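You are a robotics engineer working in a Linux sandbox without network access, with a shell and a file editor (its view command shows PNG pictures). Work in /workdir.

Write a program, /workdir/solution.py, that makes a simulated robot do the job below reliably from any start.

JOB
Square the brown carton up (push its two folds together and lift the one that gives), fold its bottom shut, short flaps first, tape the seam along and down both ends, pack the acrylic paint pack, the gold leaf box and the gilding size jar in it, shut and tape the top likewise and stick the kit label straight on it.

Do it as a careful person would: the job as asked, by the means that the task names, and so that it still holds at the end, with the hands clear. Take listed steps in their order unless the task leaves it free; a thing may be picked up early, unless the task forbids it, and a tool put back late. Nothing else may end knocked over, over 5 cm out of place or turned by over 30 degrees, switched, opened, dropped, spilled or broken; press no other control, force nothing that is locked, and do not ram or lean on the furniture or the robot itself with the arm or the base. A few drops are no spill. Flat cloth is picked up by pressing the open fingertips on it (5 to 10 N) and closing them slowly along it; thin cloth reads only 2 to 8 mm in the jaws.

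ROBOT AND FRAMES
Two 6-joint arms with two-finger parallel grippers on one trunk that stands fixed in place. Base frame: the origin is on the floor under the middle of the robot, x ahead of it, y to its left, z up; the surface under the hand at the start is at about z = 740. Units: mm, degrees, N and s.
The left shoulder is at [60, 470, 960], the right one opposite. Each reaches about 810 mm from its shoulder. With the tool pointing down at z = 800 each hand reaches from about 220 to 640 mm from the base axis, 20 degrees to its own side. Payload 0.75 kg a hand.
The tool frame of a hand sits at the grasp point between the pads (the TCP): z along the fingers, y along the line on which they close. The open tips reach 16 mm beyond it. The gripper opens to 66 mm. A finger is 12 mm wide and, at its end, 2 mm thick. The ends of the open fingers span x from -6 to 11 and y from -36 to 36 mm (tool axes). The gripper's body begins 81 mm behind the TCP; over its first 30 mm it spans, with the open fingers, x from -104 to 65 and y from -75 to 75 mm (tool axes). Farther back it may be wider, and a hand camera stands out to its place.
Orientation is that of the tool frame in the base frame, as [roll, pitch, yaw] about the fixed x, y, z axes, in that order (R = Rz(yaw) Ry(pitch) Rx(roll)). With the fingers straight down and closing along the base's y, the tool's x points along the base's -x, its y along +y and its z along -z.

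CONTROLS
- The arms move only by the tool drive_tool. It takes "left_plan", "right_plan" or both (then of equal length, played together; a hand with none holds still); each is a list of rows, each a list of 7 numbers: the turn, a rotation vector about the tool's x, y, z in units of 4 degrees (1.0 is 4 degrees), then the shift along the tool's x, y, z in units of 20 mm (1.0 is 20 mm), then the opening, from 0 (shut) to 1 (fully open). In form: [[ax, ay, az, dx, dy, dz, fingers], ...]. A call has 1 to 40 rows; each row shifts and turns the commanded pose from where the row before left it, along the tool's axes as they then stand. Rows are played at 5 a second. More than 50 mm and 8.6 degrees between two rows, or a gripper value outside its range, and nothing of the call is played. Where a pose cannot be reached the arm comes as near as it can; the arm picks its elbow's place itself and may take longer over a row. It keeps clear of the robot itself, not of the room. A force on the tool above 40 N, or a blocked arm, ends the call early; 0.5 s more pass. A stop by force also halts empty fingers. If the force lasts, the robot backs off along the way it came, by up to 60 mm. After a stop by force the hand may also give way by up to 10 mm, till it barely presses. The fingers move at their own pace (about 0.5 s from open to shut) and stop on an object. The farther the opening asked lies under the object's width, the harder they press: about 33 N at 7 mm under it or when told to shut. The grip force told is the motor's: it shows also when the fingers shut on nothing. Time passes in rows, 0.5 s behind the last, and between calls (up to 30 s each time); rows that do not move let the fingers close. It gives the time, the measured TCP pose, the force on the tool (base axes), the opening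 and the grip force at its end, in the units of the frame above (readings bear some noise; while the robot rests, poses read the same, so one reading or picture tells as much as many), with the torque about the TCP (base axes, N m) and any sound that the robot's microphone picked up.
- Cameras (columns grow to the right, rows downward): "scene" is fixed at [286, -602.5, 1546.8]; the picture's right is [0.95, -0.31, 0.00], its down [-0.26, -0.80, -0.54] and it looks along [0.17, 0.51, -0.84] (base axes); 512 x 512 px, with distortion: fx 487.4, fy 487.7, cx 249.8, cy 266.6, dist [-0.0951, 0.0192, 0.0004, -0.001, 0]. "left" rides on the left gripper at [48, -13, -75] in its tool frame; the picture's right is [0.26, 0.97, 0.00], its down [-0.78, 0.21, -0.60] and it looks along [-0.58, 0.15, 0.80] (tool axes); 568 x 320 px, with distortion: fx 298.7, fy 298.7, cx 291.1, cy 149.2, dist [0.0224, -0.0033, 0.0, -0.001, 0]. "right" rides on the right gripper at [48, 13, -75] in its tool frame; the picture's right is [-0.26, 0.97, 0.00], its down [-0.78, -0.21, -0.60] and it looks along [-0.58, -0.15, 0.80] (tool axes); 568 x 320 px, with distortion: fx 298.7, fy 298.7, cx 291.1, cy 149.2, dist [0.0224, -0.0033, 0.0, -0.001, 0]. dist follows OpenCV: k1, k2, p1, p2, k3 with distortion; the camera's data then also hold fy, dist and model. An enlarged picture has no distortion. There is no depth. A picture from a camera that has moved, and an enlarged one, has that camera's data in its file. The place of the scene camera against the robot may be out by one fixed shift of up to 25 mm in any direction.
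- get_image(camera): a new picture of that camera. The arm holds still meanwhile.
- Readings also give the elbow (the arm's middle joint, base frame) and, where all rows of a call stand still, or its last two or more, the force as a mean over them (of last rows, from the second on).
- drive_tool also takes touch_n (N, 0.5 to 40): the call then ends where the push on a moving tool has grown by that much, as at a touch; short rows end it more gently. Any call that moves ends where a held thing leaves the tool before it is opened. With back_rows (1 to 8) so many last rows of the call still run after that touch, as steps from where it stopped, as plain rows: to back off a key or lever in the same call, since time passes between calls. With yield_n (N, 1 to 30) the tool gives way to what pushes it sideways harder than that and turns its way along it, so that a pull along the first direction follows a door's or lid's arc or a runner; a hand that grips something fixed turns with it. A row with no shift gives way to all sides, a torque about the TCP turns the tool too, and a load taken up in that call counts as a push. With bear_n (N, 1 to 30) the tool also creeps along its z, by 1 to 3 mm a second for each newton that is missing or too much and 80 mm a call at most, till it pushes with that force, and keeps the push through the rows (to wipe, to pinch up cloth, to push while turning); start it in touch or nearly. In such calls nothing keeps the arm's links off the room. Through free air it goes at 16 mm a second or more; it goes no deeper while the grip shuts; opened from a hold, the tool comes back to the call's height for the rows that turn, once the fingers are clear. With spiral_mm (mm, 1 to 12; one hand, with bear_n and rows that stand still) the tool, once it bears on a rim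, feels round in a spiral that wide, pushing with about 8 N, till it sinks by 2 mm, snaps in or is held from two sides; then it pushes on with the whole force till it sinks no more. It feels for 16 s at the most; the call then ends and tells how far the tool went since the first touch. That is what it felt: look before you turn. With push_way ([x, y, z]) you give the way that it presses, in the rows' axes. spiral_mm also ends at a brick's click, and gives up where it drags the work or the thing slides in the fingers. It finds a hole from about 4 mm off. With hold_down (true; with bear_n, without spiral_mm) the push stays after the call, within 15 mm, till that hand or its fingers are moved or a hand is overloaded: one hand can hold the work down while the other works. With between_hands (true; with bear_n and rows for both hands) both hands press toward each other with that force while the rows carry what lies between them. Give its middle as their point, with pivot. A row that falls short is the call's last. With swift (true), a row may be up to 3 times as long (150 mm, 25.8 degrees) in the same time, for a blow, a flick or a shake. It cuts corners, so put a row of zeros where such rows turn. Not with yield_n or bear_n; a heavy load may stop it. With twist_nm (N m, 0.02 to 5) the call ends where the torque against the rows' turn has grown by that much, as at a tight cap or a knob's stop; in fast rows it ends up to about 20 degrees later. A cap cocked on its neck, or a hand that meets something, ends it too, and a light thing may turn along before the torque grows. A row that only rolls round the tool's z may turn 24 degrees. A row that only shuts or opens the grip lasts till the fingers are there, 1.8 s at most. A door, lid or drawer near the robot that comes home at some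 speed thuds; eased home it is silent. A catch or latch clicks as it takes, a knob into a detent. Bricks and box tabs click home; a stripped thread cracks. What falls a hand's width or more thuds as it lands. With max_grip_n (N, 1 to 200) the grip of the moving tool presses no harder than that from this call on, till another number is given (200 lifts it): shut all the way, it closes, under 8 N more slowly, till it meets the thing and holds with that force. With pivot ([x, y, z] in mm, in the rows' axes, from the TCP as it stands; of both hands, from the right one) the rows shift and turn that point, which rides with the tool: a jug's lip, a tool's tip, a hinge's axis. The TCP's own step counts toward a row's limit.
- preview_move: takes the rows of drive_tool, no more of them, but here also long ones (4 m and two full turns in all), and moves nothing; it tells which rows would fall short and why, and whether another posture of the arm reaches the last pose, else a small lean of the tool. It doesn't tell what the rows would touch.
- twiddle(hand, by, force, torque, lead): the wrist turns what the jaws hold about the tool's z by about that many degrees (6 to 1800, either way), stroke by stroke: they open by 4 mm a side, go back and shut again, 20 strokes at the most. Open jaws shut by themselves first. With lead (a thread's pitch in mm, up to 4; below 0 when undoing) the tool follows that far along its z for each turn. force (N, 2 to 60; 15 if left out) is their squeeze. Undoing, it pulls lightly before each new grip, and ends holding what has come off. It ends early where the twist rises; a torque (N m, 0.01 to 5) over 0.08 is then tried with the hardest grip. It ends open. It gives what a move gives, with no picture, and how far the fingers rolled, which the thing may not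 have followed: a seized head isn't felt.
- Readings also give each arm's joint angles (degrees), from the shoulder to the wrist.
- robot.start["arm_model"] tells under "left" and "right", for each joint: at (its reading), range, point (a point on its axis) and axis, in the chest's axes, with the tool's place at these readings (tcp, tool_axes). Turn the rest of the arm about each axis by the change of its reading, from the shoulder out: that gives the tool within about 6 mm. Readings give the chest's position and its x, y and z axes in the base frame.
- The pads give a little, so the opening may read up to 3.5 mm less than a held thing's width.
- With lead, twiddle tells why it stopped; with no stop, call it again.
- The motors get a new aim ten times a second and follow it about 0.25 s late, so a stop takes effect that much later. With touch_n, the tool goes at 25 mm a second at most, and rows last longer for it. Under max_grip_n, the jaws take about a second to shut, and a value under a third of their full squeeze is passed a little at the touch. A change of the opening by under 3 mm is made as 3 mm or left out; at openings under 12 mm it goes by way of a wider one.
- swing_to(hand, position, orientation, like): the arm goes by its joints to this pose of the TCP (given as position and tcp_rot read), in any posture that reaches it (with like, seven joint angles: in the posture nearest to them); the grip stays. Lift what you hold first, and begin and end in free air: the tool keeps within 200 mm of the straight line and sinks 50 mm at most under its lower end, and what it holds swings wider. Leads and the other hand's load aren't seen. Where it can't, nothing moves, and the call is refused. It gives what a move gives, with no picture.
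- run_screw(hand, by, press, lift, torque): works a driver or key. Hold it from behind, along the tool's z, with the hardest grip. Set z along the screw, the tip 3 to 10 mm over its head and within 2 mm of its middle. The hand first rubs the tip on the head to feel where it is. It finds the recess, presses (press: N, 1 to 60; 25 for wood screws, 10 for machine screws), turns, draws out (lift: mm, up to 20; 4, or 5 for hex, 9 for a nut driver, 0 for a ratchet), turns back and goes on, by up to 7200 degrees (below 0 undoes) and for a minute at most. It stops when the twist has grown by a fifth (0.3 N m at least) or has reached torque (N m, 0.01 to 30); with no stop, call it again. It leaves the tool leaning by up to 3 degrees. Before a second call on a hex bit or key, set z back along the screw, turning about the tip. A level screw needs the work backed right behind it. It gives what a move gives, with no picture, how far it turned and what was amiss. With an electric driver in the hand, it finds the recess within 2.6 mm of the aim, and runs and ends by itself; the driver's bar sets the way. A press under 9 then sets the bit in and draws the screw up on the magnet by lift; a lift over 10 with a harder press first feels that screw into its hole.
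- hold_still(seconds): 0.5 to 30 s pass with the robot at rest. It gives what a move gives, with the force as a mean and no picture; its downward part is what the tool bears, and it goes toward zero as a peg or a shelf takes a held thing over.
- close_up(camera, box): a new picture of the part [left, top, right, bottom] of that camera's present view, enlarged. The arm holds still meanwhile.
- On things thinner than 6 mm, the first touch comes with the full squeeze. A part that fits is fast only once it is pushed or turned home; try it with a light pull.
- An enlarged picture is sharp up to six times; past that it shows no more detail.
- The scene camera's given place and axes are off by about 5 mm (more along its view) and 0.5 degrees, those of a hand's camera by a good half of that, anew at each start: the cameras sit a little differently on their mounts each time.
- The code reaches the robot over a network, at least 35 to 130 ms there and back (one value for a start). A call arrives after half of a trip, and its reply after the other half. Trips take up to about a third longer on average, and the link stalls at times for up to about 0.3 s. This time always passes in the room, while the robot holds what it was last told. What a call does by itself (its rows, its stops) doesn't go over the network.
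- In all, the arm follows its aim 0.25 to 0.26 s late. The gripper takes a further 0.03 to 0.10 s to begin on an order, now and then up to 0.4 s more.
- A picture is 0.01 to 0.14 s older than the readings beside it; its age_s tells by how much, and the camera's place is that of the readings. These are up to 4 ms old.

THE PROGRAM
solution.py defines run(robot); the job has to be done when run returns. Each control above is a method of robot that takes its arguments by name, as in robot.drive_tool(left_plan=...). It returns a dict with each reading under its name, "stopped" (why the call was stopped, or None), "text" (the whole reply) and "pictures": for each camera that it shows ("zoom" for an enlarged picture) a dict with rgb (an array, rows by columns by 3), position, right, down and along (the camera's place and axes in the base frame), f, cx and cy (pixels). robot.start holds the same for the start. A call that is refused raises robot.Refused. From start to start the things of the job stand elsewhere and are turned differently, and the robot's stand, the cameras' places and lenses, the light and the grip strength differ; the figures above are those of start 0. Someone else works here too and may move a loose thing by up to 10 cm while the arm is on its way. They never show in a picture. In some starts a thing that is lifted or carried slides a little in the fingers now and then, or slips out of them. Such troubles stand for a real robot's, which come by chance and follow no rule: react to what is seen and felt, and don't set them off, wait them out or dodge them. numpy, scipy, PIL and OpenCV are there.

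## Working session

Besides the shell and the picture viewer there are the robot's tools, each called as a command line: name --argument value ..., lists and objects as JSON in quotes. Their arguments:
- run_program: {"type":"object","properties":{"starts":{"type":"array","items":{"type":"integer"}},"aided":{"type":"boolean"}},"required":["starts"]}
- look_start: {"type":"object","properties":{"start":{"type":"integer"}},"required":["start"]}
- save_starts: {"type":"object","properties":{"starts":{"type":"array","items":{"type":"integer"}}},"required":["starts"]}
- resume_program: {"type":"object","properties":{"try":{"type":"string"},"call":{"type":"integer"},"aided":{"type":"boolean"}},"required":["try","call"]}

Start 0 reads:
time: 0.0
left_position: [342.4, 87.5, 997.5]
left_tcp_rot: [178.9, -0.8, 179.8]
left_force: [-0.5, 0.2, -1.0]
left_wrist_torque: [-0.04, -0.05, 0.01]
left_gripper_width: 66.1
left_grip_force: 0.1
left_joint angles: [53.6, 24.9, 0.0, 67.0, 0.0, 89.5, 53.3]
left_elbow: [167.0, 325.0, 1207.1]
right_position: [307.4, -174.5, 1063.7]
right_tcp_rot: [-179.3, -0.9, -179.7]
right_force: [0.1, -0.2, -0.9]
right_wrist_torque: [-0.01, 0.0, 0.01]
right_gripper_width: 66.1
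right_grip_force: 0.0
right_joint angles: [50.0, 5.8, 0.0, 82.1, 0.2, 93.2, 49.6]
right_elbow: [118.2, -401.0, 1251.8]
chest position: [-0.2, -0.1, 960.0]
chest axes: [[1.0, 0.0004, 0.0], [-0.0004, 1.0, 0.0], [0.0, 0.0, 1.0]]
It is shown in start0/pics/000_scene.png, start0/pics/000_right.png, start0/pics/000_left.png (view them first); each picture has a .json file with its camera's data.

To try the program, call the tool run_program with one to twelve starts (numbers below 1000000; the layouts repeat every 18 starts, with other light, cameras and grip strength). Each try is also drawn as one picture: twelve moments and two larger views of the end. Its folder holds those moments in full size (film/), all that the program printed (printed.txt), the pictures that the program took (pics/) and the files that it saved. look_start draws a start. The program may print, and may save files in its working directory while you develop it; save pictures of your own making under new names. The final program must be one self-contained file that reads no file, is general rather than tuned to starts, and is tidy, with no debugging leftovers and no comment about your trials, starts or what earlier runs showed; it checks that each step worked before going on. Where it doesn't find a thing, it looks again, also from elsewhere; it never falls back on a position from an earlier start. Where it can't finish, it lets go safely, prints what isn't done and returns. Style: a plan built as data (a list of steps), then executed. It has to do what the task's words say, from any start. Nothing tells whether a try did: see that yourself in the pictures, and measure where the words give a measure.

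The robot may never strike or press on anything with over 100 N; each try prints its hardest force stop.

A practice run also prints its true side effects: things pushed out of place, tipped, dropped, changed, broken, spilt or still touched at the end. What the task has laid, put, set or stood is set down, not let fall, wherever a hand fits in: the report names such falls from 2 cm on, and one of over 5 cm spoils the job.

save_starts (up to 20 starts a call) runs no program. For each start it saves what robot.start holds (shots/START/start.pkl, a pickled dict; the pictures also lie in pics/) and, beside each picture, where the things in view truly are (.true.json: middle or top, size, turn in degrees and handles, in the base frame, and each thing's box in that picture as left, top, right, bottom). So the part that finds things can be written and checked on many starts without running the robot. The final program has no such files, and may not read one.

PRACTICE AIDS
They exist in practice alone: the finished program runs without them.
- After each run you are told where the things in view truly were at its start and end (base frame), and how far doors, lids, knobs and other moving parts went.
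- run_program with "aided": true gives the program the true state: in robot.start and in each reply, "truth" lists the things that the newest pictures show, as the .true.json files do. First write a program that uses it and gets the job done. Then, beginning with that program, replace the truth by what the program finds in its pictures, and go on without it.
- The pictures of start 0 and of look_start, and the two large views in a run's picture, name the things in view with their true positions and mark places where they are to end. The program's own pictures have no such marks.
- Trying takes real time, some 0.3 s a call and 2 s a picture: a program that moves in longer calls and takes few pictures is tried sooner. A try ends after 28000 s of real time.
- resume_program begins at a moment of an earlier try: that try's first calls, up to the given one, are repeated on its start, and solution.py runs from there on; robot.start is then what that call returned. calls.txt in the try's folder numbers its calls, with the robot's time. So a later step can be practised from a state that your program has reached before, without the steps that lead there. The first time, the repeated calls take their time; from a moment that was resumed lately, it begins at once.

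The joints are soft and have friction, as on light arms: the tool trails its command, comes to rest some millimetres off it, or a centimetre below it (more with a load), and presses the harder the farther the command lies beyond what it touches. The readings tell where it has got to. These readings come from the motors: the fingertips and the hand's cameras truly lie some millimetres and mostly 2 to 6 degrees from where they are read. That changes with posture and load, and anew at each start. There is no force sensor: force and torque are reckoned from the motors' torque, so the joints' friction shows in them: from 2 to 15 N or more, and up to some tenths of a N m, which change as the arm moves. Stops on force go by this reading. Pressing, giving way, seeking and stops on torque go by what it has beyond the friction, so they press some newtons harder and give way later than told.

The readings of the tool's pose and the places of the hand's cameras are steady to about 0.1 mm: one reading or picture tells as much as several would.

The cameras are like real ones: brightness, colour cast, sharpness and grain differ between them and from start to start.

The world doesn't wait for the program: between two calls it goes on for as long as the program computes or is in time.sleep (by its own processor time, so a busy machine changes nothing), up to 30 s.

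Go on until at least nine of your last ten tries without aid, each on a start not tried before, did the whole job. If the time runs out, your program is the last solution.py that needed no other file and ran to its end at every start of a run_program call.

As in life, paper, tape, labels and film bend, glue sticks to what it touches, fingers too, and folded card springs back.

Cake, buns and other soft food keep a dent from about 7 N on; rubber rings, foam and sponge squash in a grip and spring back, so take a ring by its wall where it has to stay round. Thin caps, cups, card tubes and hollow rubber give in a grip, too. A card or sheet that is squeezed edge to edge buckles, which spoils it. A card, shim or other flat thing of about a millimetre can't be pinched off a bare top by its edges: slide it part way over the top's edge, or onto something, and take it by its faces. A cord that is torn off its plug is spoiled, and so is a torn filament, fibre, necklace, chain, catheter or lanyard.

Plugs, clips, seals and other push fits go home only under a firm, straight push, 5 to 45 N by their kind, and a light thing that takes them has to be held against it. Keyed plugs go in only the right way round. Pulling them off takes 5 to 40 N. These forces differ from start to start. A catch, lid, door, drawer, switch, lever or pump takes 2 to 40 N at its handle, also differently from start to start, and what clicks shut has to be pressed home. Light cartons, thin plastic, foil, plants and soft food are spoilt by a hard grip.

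```bash
cd /workdir; ls -laR . | head -50; cat start0/pics/*.json; nproc; free -g; python3 -c "import cv2, scipy, numpy; print(cv2.__version__, scipy.__version__, numpy.__version__)"
```

```text
.:
total 16
drwxr-xr-x  4 agent agent 4096 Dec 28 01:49 .
drwxr-xr-x 22 root  root  4096 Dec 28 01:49 ..
drwxr-xr-x  2 agent agent 4096 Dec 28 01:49 pics
drwxr-xr-x  3 agent agent 4096 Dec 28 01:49 start0

./pics:
total 8
drwxr-xr-x 2 agent agent 4096 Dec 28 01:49 .
drwxr-xr-x 4 agent agent 4096 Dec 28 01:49 ..

./start0:
total 12
drwxr-xr-x 3 agent agent 4096 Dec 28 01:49 .
drwxr-xr-x 4 agent agent 4096 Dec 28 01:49 ..
drwxr-xr-x 2 agent agent 4096 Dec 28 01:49 pics

./start0/pics:
total 880
drwxr-xr-x 2 agent agent   4096 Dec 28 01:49 .
drwxr-xr-x 3 agent agent   4096 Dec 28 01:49 ..
-rw-r--r-- 1 agent agent    268 Jan  1  1970 000_left.json
-rw-r--r-- 1 agent agent 286931 Jan  1  1970 000_left.png
-rw-r--r-- 1 agent agent    272 Jan  1  1970 000_right.json
-rw-r--r-- 1 agent agent 225857 Jan  1  1970 000_right.png
-rw-r--r-- 1 agent agent    275 Jan  1  1970 000_scene.json
-rw-r--r-- 1 agent agent 356544 Jan  1  1970 000_scene.png
{"position": [295.3, 74.1, 1072.4], "right": [-0.253, 0.9672, 0.0204], "down": [0.7845, 0.1928, 0.5894], "along": [0.5661, 0.1651, -0.8076], "f": 298.7, "cx": 291.1, "cy": 149.2, "fy": 298.7, "dist": [0.0224, -0.0033, 0.0, -0.001, 0], "model": "radial", "age_s": 0.03}{"position": [260.5, -160.6, 1138.3], "right": [0.2497, 0.9682, -0.0173], "down": [0.7857, -0.192, 0.588], "along": [0.5659, -0.1604, -0.8086], "f": 298.7, "cx": 291.1, "cy": 149.2, "fy": 298.7, "dist": [0.0224, -0.0033, 0.0, -0.001, 0], "model": "radial", "age_s": 0.028}{"position": [286.0, -602.5, 1546.8], "right": [0.9508, -0.3099, 0.0], "down": [-0.2615, -0.8021, -0.5369], "along":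 [0.1664, 0.5105, -0.8436], "f": 487.4, "cx": 249.8, "cy": 266.6, "fy": 487.7, "dist": [-0.0951, 0.0192, 0.0004, -0.001, 0], "model": "radial", "age_s": 0.044}2
               total        used        free      shared  buff/cache   available
Mem:               3           0           3           0           0           3
Swap:              0           0           0
4.12.0 1.16.1 2.3.5
```

View /workdir/start0/pics/000_scene.png

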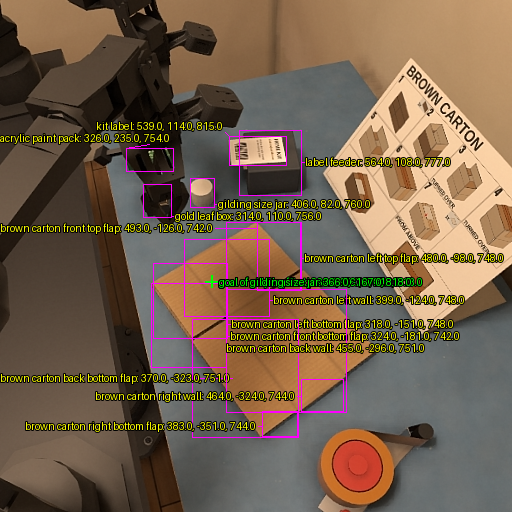

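View /workdir/start0/pics/000_right.png

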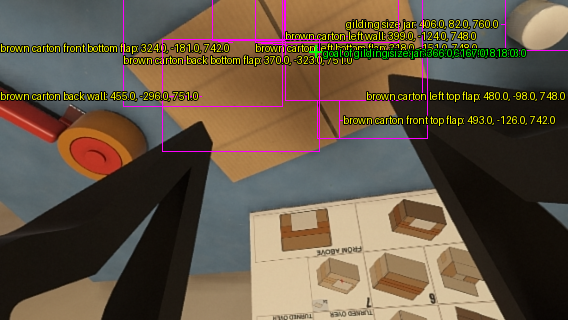

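View /workdir/start0/pics/000_left.png

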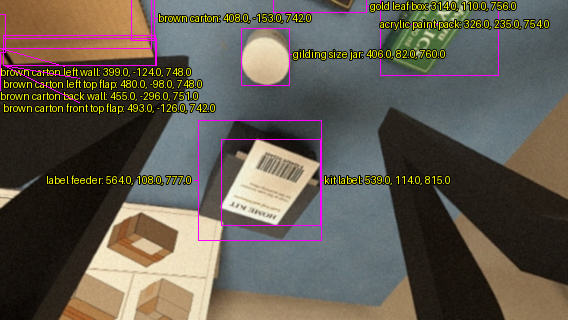

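save_starts --starts '[0,1,2,3,4,5,6,7,8,9,10,11,12,13,14,15,16,17]'

```text
shots/0: start.pkl, pics/000_scene.true.json, pics/000_right.true.json, pics/000_left.true.json
shots/1: start.pkl, pics/000_scene.true.json, pics/000_right.true.json, pics/000_left.true.json
shots/2: start.pkl, pics/000_scene.true.json, pics/000_right.true.json, pics/000_left.true.json
shots/3: start.pkl, pics/000_scene.true.json, pics/000_right.true.json, pics/000_left.true.json
shots/4: start.pkl, pics/000_scene.true.json, pics/000_right.true.json, pics/000_left.true.json
shots/5: start.pkl, pics/000_scene.true.json, pics/000_right.true.json, pics/000_left.true.json
shots/6: start.pkl, pics/000_scene.true.json, pics/000_right.true.json, pics/000_left.true.json
shots/7: start.pkl, pics/000_scene.true.json, pics/000_right.true.json, pics/000_left.true.json
shots/8: start.pkl, pics/000_scene.true.json, pics/000_right.true.json, pics/000_left.true.json
shots/9: start.pkl, pics/000_scene.true.json, pics/000_right.true.json, pics/000_left.true.json
shots/10: start.pkl, pics/000_scene.true.json, pics/000_right.true.json, pics/000_left.true.json
shots/11: start.pkl, pics/000_scene.true.json, pics/000_right.true.json, pics/000_left.true.json
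shots/12: start.pkl, pics/000_scene.true.json, pics/000_right.true.json, pics/000_left.true.json
shots/13: start.pkl, pics/000_scene.true.json, pics/000_right.true.json, pics/000_left.true.json
shots/14: start.pkl, pics/000_scene.true.json, pics/000_right.true.json, pics/000_left.true.json
shots/15: start.pkl, pics/000_scene.true.json, pics/000_right.true.json, pics/000_left.true.json
shots/16: start.pkl, pics/000_scene.true.json, pics/000_right.true.json, pics/000_left.true.json
shots/17: start.pkl, pics/000_scene.true.json, pics/000_right.true.json, pics/000_left.true.json
```

look_start --start 1

```text
time: 0.0
left_position: [383.4, 164.2, 972.4]
left_tcp_rot: [179.1, -0.9, 179.8]
left_force: [0.0, 0.3, 0.8]
left_wrist_torque: [0.03, 0.05, 0.01]
left_gripper_width: 65.9
left_grip_force: 0.1
left_joint angles: [43.4, 19.1, 0.0, 80.9, 0.0, 81.3, 43.2]
left_elbow: [171.9, 364.1, 1224.0]
right_position: [363.5, -205.6, 1033.3]
right_tcp_rot: [-179.3, -0.9, -179.7]
right_force: [0.2, 0.5, -0.6]
right_wrist_torque: [-0.01, 0.01, 0.01]
right_gripper_width: 65.9
right_grip_force: 0.1
right_joint angles: [41.0, 9.2, 0.0, 83.4, 0.0, 88.6, 40.6]
right_elbow: [141.0, -399.9, 1246.9]
chest position: [-0.0, 0.0, 960.0]
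chest axes: [[1.0, 0.0004, 0.0], [-0.0004, 1.0, 0.0], [0.0, 0.0, 1.0]]
pictures: runs/002_start1/pics/000_scene.png, runs/002_start1/pics/000_right.png, runs/002_start1/pics/000_left.png
```

```bash
cd /workdir; ls shots/0 shots/0/pics; python3 - <<'E'
import json,pickle
d=json.load(open('shots/0/pics/000_scene.true.json'))
for t in (d if isinstance(d,list) else d.items()): print(t)
s=pickle.load(open('shots/0/start.pkl','rb'))
for k,v in s.items():
    if k!='pictures': print(k,':',v)
print({k:v for k,v in s['pictures']['scene'].items() if k!='rgb'})
E
```

```text
shots/0:
pics
start.pkl

shots/0/pics:
000_left.json
000_left.png
000_left.true.json
000_right.json
000_right.png
000_right.true.json
000_scene.json
000_scene.png
000_scene.true.json
('time_s', 0.0)
('things', [{'name': 'brown carton', 'centre': [408.0, -153.0, 742.0], 'size': [210.0, 101.0, 4.0], 'yaw': -72.0, 'tilt': 0, 'foot_top_z': [740.0, 743.0]}, {'name': 'acrylic paint pack', 'centre': [326.0, 235.0, 754.0], 'size': [110.0, 52.0, 28.0], 'yaw': -7.0, 'tilt': 0, 'foot_top_z': [740.0, 768.0], 'box': [126, 148, 173, 171]}, {'name': 'brown carton inside', 'top': [366.0, -167.0, 818.0], 'size': [198.0, 138.0], 'yaw': -72.0}, {'name': 'gold leaf box', 'centre': [314.0, 110.0, 756.0], 'size': [85.0, 50.0, 32.0], 'yaw': 82.0, 'tilt': 0, 'foot_top_z': [740.0, 772.0], 'box': [143, 184, 171, 217]}, {'name': 'gilding size jar', 'centre': [406.0, 82.0, 760.0], 'size': [48.0, 48.0, 41.0], 'yaw': -163.0, 'tilt': 0, 'foot_top_z': [740.0, 781.0], 'box': [190, 178, 214, 207]}, {'name': 'kit label', 'centre': [539.0, 114.0, 815.0], 'size': [76.0, 114.0, 0.0], 'yaw': -102.0, 'tilt': 0, 'foot_top_z': [814.0, 816.0], 'box': [229, 136, 286, 165]}, {'name': 'label feeder', 'centre': [564.0, 108.0, 777.0], 'size': [120.0, 118.0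, 75.0], 'yaw': -102.0, 'tilt': 0, 'foot_top_z': [740.0, 815.0], 'box': [239, 130, 301, 195]}, {'name': 'brown carton left bottom flap', 'centre': [318.0, -151.0, 748.0], 'handles': [[297.0, -183.0, 749.0]], 'moves': 'turns', 'axis': [0.31, -0.95, 0.03], 'pivot': [355.0, -139.0, 748.0], 'now': 0.0, 'shut_open': [90.0, 0.0], 'box': [153, 263, 227, 338]}, {'name': 'brown carton front bottom flap', 'centre': [324.0, -181.0, 742.0], 'handles': [[285.0, -158.0, 742.0]], 'moves': 'turns', 'axis': [-0.31, 0.95, 0.0], 'pivot': [360.0, -169.0, 742.0], 'now': 0.0, 'shut_open': [90.0, 0.0], 'box': [151, 283, 226, 367]}, {'name': 'brown carton left wall', 'centre': [399.0, -124.0, 748.0], 'moves': 'turns', 'axis': [-0.95, -0.31, 0.0], 'pivot': [422.0, -196.0, 749.0], 'now': 2.0, 'shut_open': [90.0, 0.0], 'box': [184, 239, 269, 316]}, {'name': 'brown carton left top flap', 'centre': [480.0, -98.0, 748.0], 'handles': [[508.0, -89.0, 748.0]], 'moves': 'turns', 'axis': [-0.31, 0.95, -0.03], 'pivot': [444.0, -110.0, 748.0], 'now': 0.0, 'shut_open': [90.0, 0.0], 'box': [226, 222, 300, 289]}, {'name': 'brown carton back bottom flap', 'centre': [370.0, -323.0, 751.0], 'handles': [[353.0, -365.0, 751.0]], 'moves': 'turns', 'axis': [0.31, -0.95, 0.0], 'pivot': [407.0, -311.0, 751.0], 'now': 0.0, 'shut_open': [90.0, 0.0], 'box': [192, 319, 298, 437]}, {'name': 'brown carton back wall', 'centre': [455.0, -296.0, 751.0], 'moves': 'turns', 'axis': [-0.95, -0.31, 0.0], 'pivot': [487.0, -395.0, 749.0], 'now': 178.0, 'shut_open': [90.0, 0.0], 'box': [226, 289, 346, 412]}, {'name': 'brown carton front top flap', 'centre': [493.0, -126.0, 742.0], 'handles': [[521.0, -116.0, 742.0]], 'moves': 'turns', 'axis': [0.31, -0.95, 0.0], 'pivot': [457.0, -137.0, 742.0], 'now': 0.0, 'shut_open': [90.0, 0.0], 'box':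 [257, 222, 301, 290]}, {'name': 'brown carton right bottom flap', 'centre': [383.0, -351.0, 744.0], 'handles': [[348.0, -337.0, 744.0]], 'moves': 'turns', 'axis': [-0.31, 0.95, -0.03], 'pivot': [420.0, -339.0, 744.0], 'now': -0.0, 'shut_open': [90.0, 0.0], 'box': [262, 411, 297, 436]}, {'name': 'brown carton right wall', 'centre': [464.0, -324.0, 744.0], 'moves': 'turns', 'axis': [-0.95, -0.31, 0.0], 'pivot': [441.0, -253.0, 743.0], 'now': 2.0, 'shut_open': [90.0, 0.0], 'box': [301, 379, 343, 411]}])
stopped : None
text : time: 0.0
left_position: [342.4, 87.5, 997.5]
left_tcp_rot: [178.9, -0.8, 179.8]
left_force: [-0.5, 0.2, -1.0]
left_wrist_torque: [-0.04, -0.05, 0.01]
left_gripper_width: 66.1
left_grip_force: 0.1
left_joint angles: [53.6, 24.9, 0.0, 67.0, 0.0, 89.5, 53.3]
left_elbow: [167.0, 325.0, 1207.1]
right_position: [307.4, -174.5, 1063.7]
right_tcp_rot: [-179.3, -0.9, -179.7]
right_force: [0.1, -0.2, -0.9]
right_wrist_torque: [-0.01, 0.0, 0.01]
right_gripper_width: 66.1
right_grip_force: 0.0
right_joint angles: [50.0, 5.8, 0.0, 82.1, 0.2, 93.2, 49.6]
right_elbow: [118.2, -401.0, 1251.8]
chest position: [-0.2, -0.1, 960.0]
chest axes: [[1.0, 0.0004, 0.0], [-0.0004, 1.0, 0.0], [0.0, 0.0, 1.0]]
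time : 0.0
left_position : [342.4, 87.5, 997.5]
left_tcp_rot : [178.9, -0.8, 179.8]
left_force : [-0.5, 0.2, -1.0]
left_wrist_torque : [-0.04, -0.05, 0.01]
left_gripper_width : 66.1
left_grip_force : 0.1
left_joint angles : [53.6, 24.9, 0.0, 67.0, 0.0, 89.5, 53.3]
left_elbow : [167.0, 325.0, 1207.1]
right_position : [307.4, -174.5, 1063.7]
right_tcp_rot : [-179.3, -0.9, -179.7]
right_force : [0.1, -0.2, -0.9]
right_wrist_torque : [-0.01, 0.0, 0.01]
right_gripper_width : 66.1
right_grip_force : 0.0
right_joint angles : [50.0, 5.8, 0.0, 82.1, 0.2, 93.2, 49.6]
right_elbow : [118.2, -401.0, 1251.8]
chest position : [-0.2, -0.1, 960.0]
chest axes : [[1.0, 0.0004, 0.0], [-0.0004, 1.0, 0.0], [0.0, 0.0, 1.0]]
arm_model : {'left': {'at': [53.57, 24.93, 0.0, 66.97, 0.04, 89.47, 53.3], 'range': [[-175.0, 175.0], [-104.0, 70.0], [0.0, 0.0], [2.0, 178.0], [-175.0, 175.0], [-105.0, 126.0], [-175.0, 175.0]], 'point': [[60.0, 470.0, -48.1], [60.0, 470.0, 0.0], [60.0, 470.0, 0.0], [167.2, 324.8, 247.0], [285.9, 164.0, 240.3], [345.2, 83.6, 237.0], [343.7, 85.6, 132.3]], 'axis': [[0.0, 0.0, -1.0], [0.8045, 0.5939, 0.0], [0.0, 0.0, 0.0], [0.8045, 0.5939, 0.0], [-0.5936, 0.8041, 0.0331], [0.8045, 0.5939, -0.0007], [0.0147, -0.0187, 0.9997]], 'slides': [False, False, False, False, False, False, False], 'tcp': [342.4, 87.3, 37.3], 'tool_axes': [[-0.9999, 0.0037, 0.014], [0.0039, 0.9998, 0.0187], [-0.0139, 0.0187, -0.9997]]}, 'right': {'at': [49.97, 5.78, 0.0, 82.11, 0.22, 93.24, 49.64], 'range': [[-175.0, 175.0], [-104.0, 70.0], [0.0, 0.0], [2.0, 178.0], [-175.0, 175.0], [-105.0, 126.0], [-175.0, 175.0]], 'point': [[60.0, -470.0, -48.0], [60.0, -470.0, 0.0], [60.0, -470.0, 0.0], [117.5, -401.5, 292.5], [246.1, -248.5, 299.8], [310.4, -172.0, 303.5], [308.8, -173.3, 198.8]], 'axis': [[0.0, 0.0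, 1.0], [-0.7657, 0.6432, 0.0], [0.0, 0.0, 0.0], [-0.7657, 0.6432, 0.0], [0.6428, 0.7651, 0.0368], [-0.7657, 0.6431, 0.0038], [-0.0156, -0.0127, -0.9998]], 'slides': [False, False, False, False, False, False, False], 'tcp': [307.4, -174.5, 103.8], 'tool_axes': [[-0.9999, -0.005, 0.0148], [-0.0052, 0.9999, -0.0126], [-0.0148, -0.0127, -0.9998]]}}
{'position': array([ 286. , -602.5, 1546.8]), 'right': array([ 0.9508, -0.3099,  0.    ]), 'down': array([-0.2615, -0.8021, -0.5369]), 'along': array([ 0.1664,  0.5105, -0.8436]), 'f': 487.4, 'cx': 249.8, 'cy': 266.6, 'fy': 487.7, 'dist': array([-0.0951,  0.0192,  0.0004, -0.001 ,  0.    ]), 'model': 'radial', 'age_s': 0.044}
```

```bash
cd /workdir; mkdir -p v; python3 - <<'E'
import cv2,numpy as np
ims=[cv2.imread(f'shots/{i}/pics/000_scene.png') for i in range(18)]
for k in range(2):
    a=ims[9*k:9*k+9]
    cv2.imwrite(f'v/all{k}.png',np.vstack([np.hstack(a[3*r:3*r+3]) for r in range(3)]))
E
```

```text
(no output)
```

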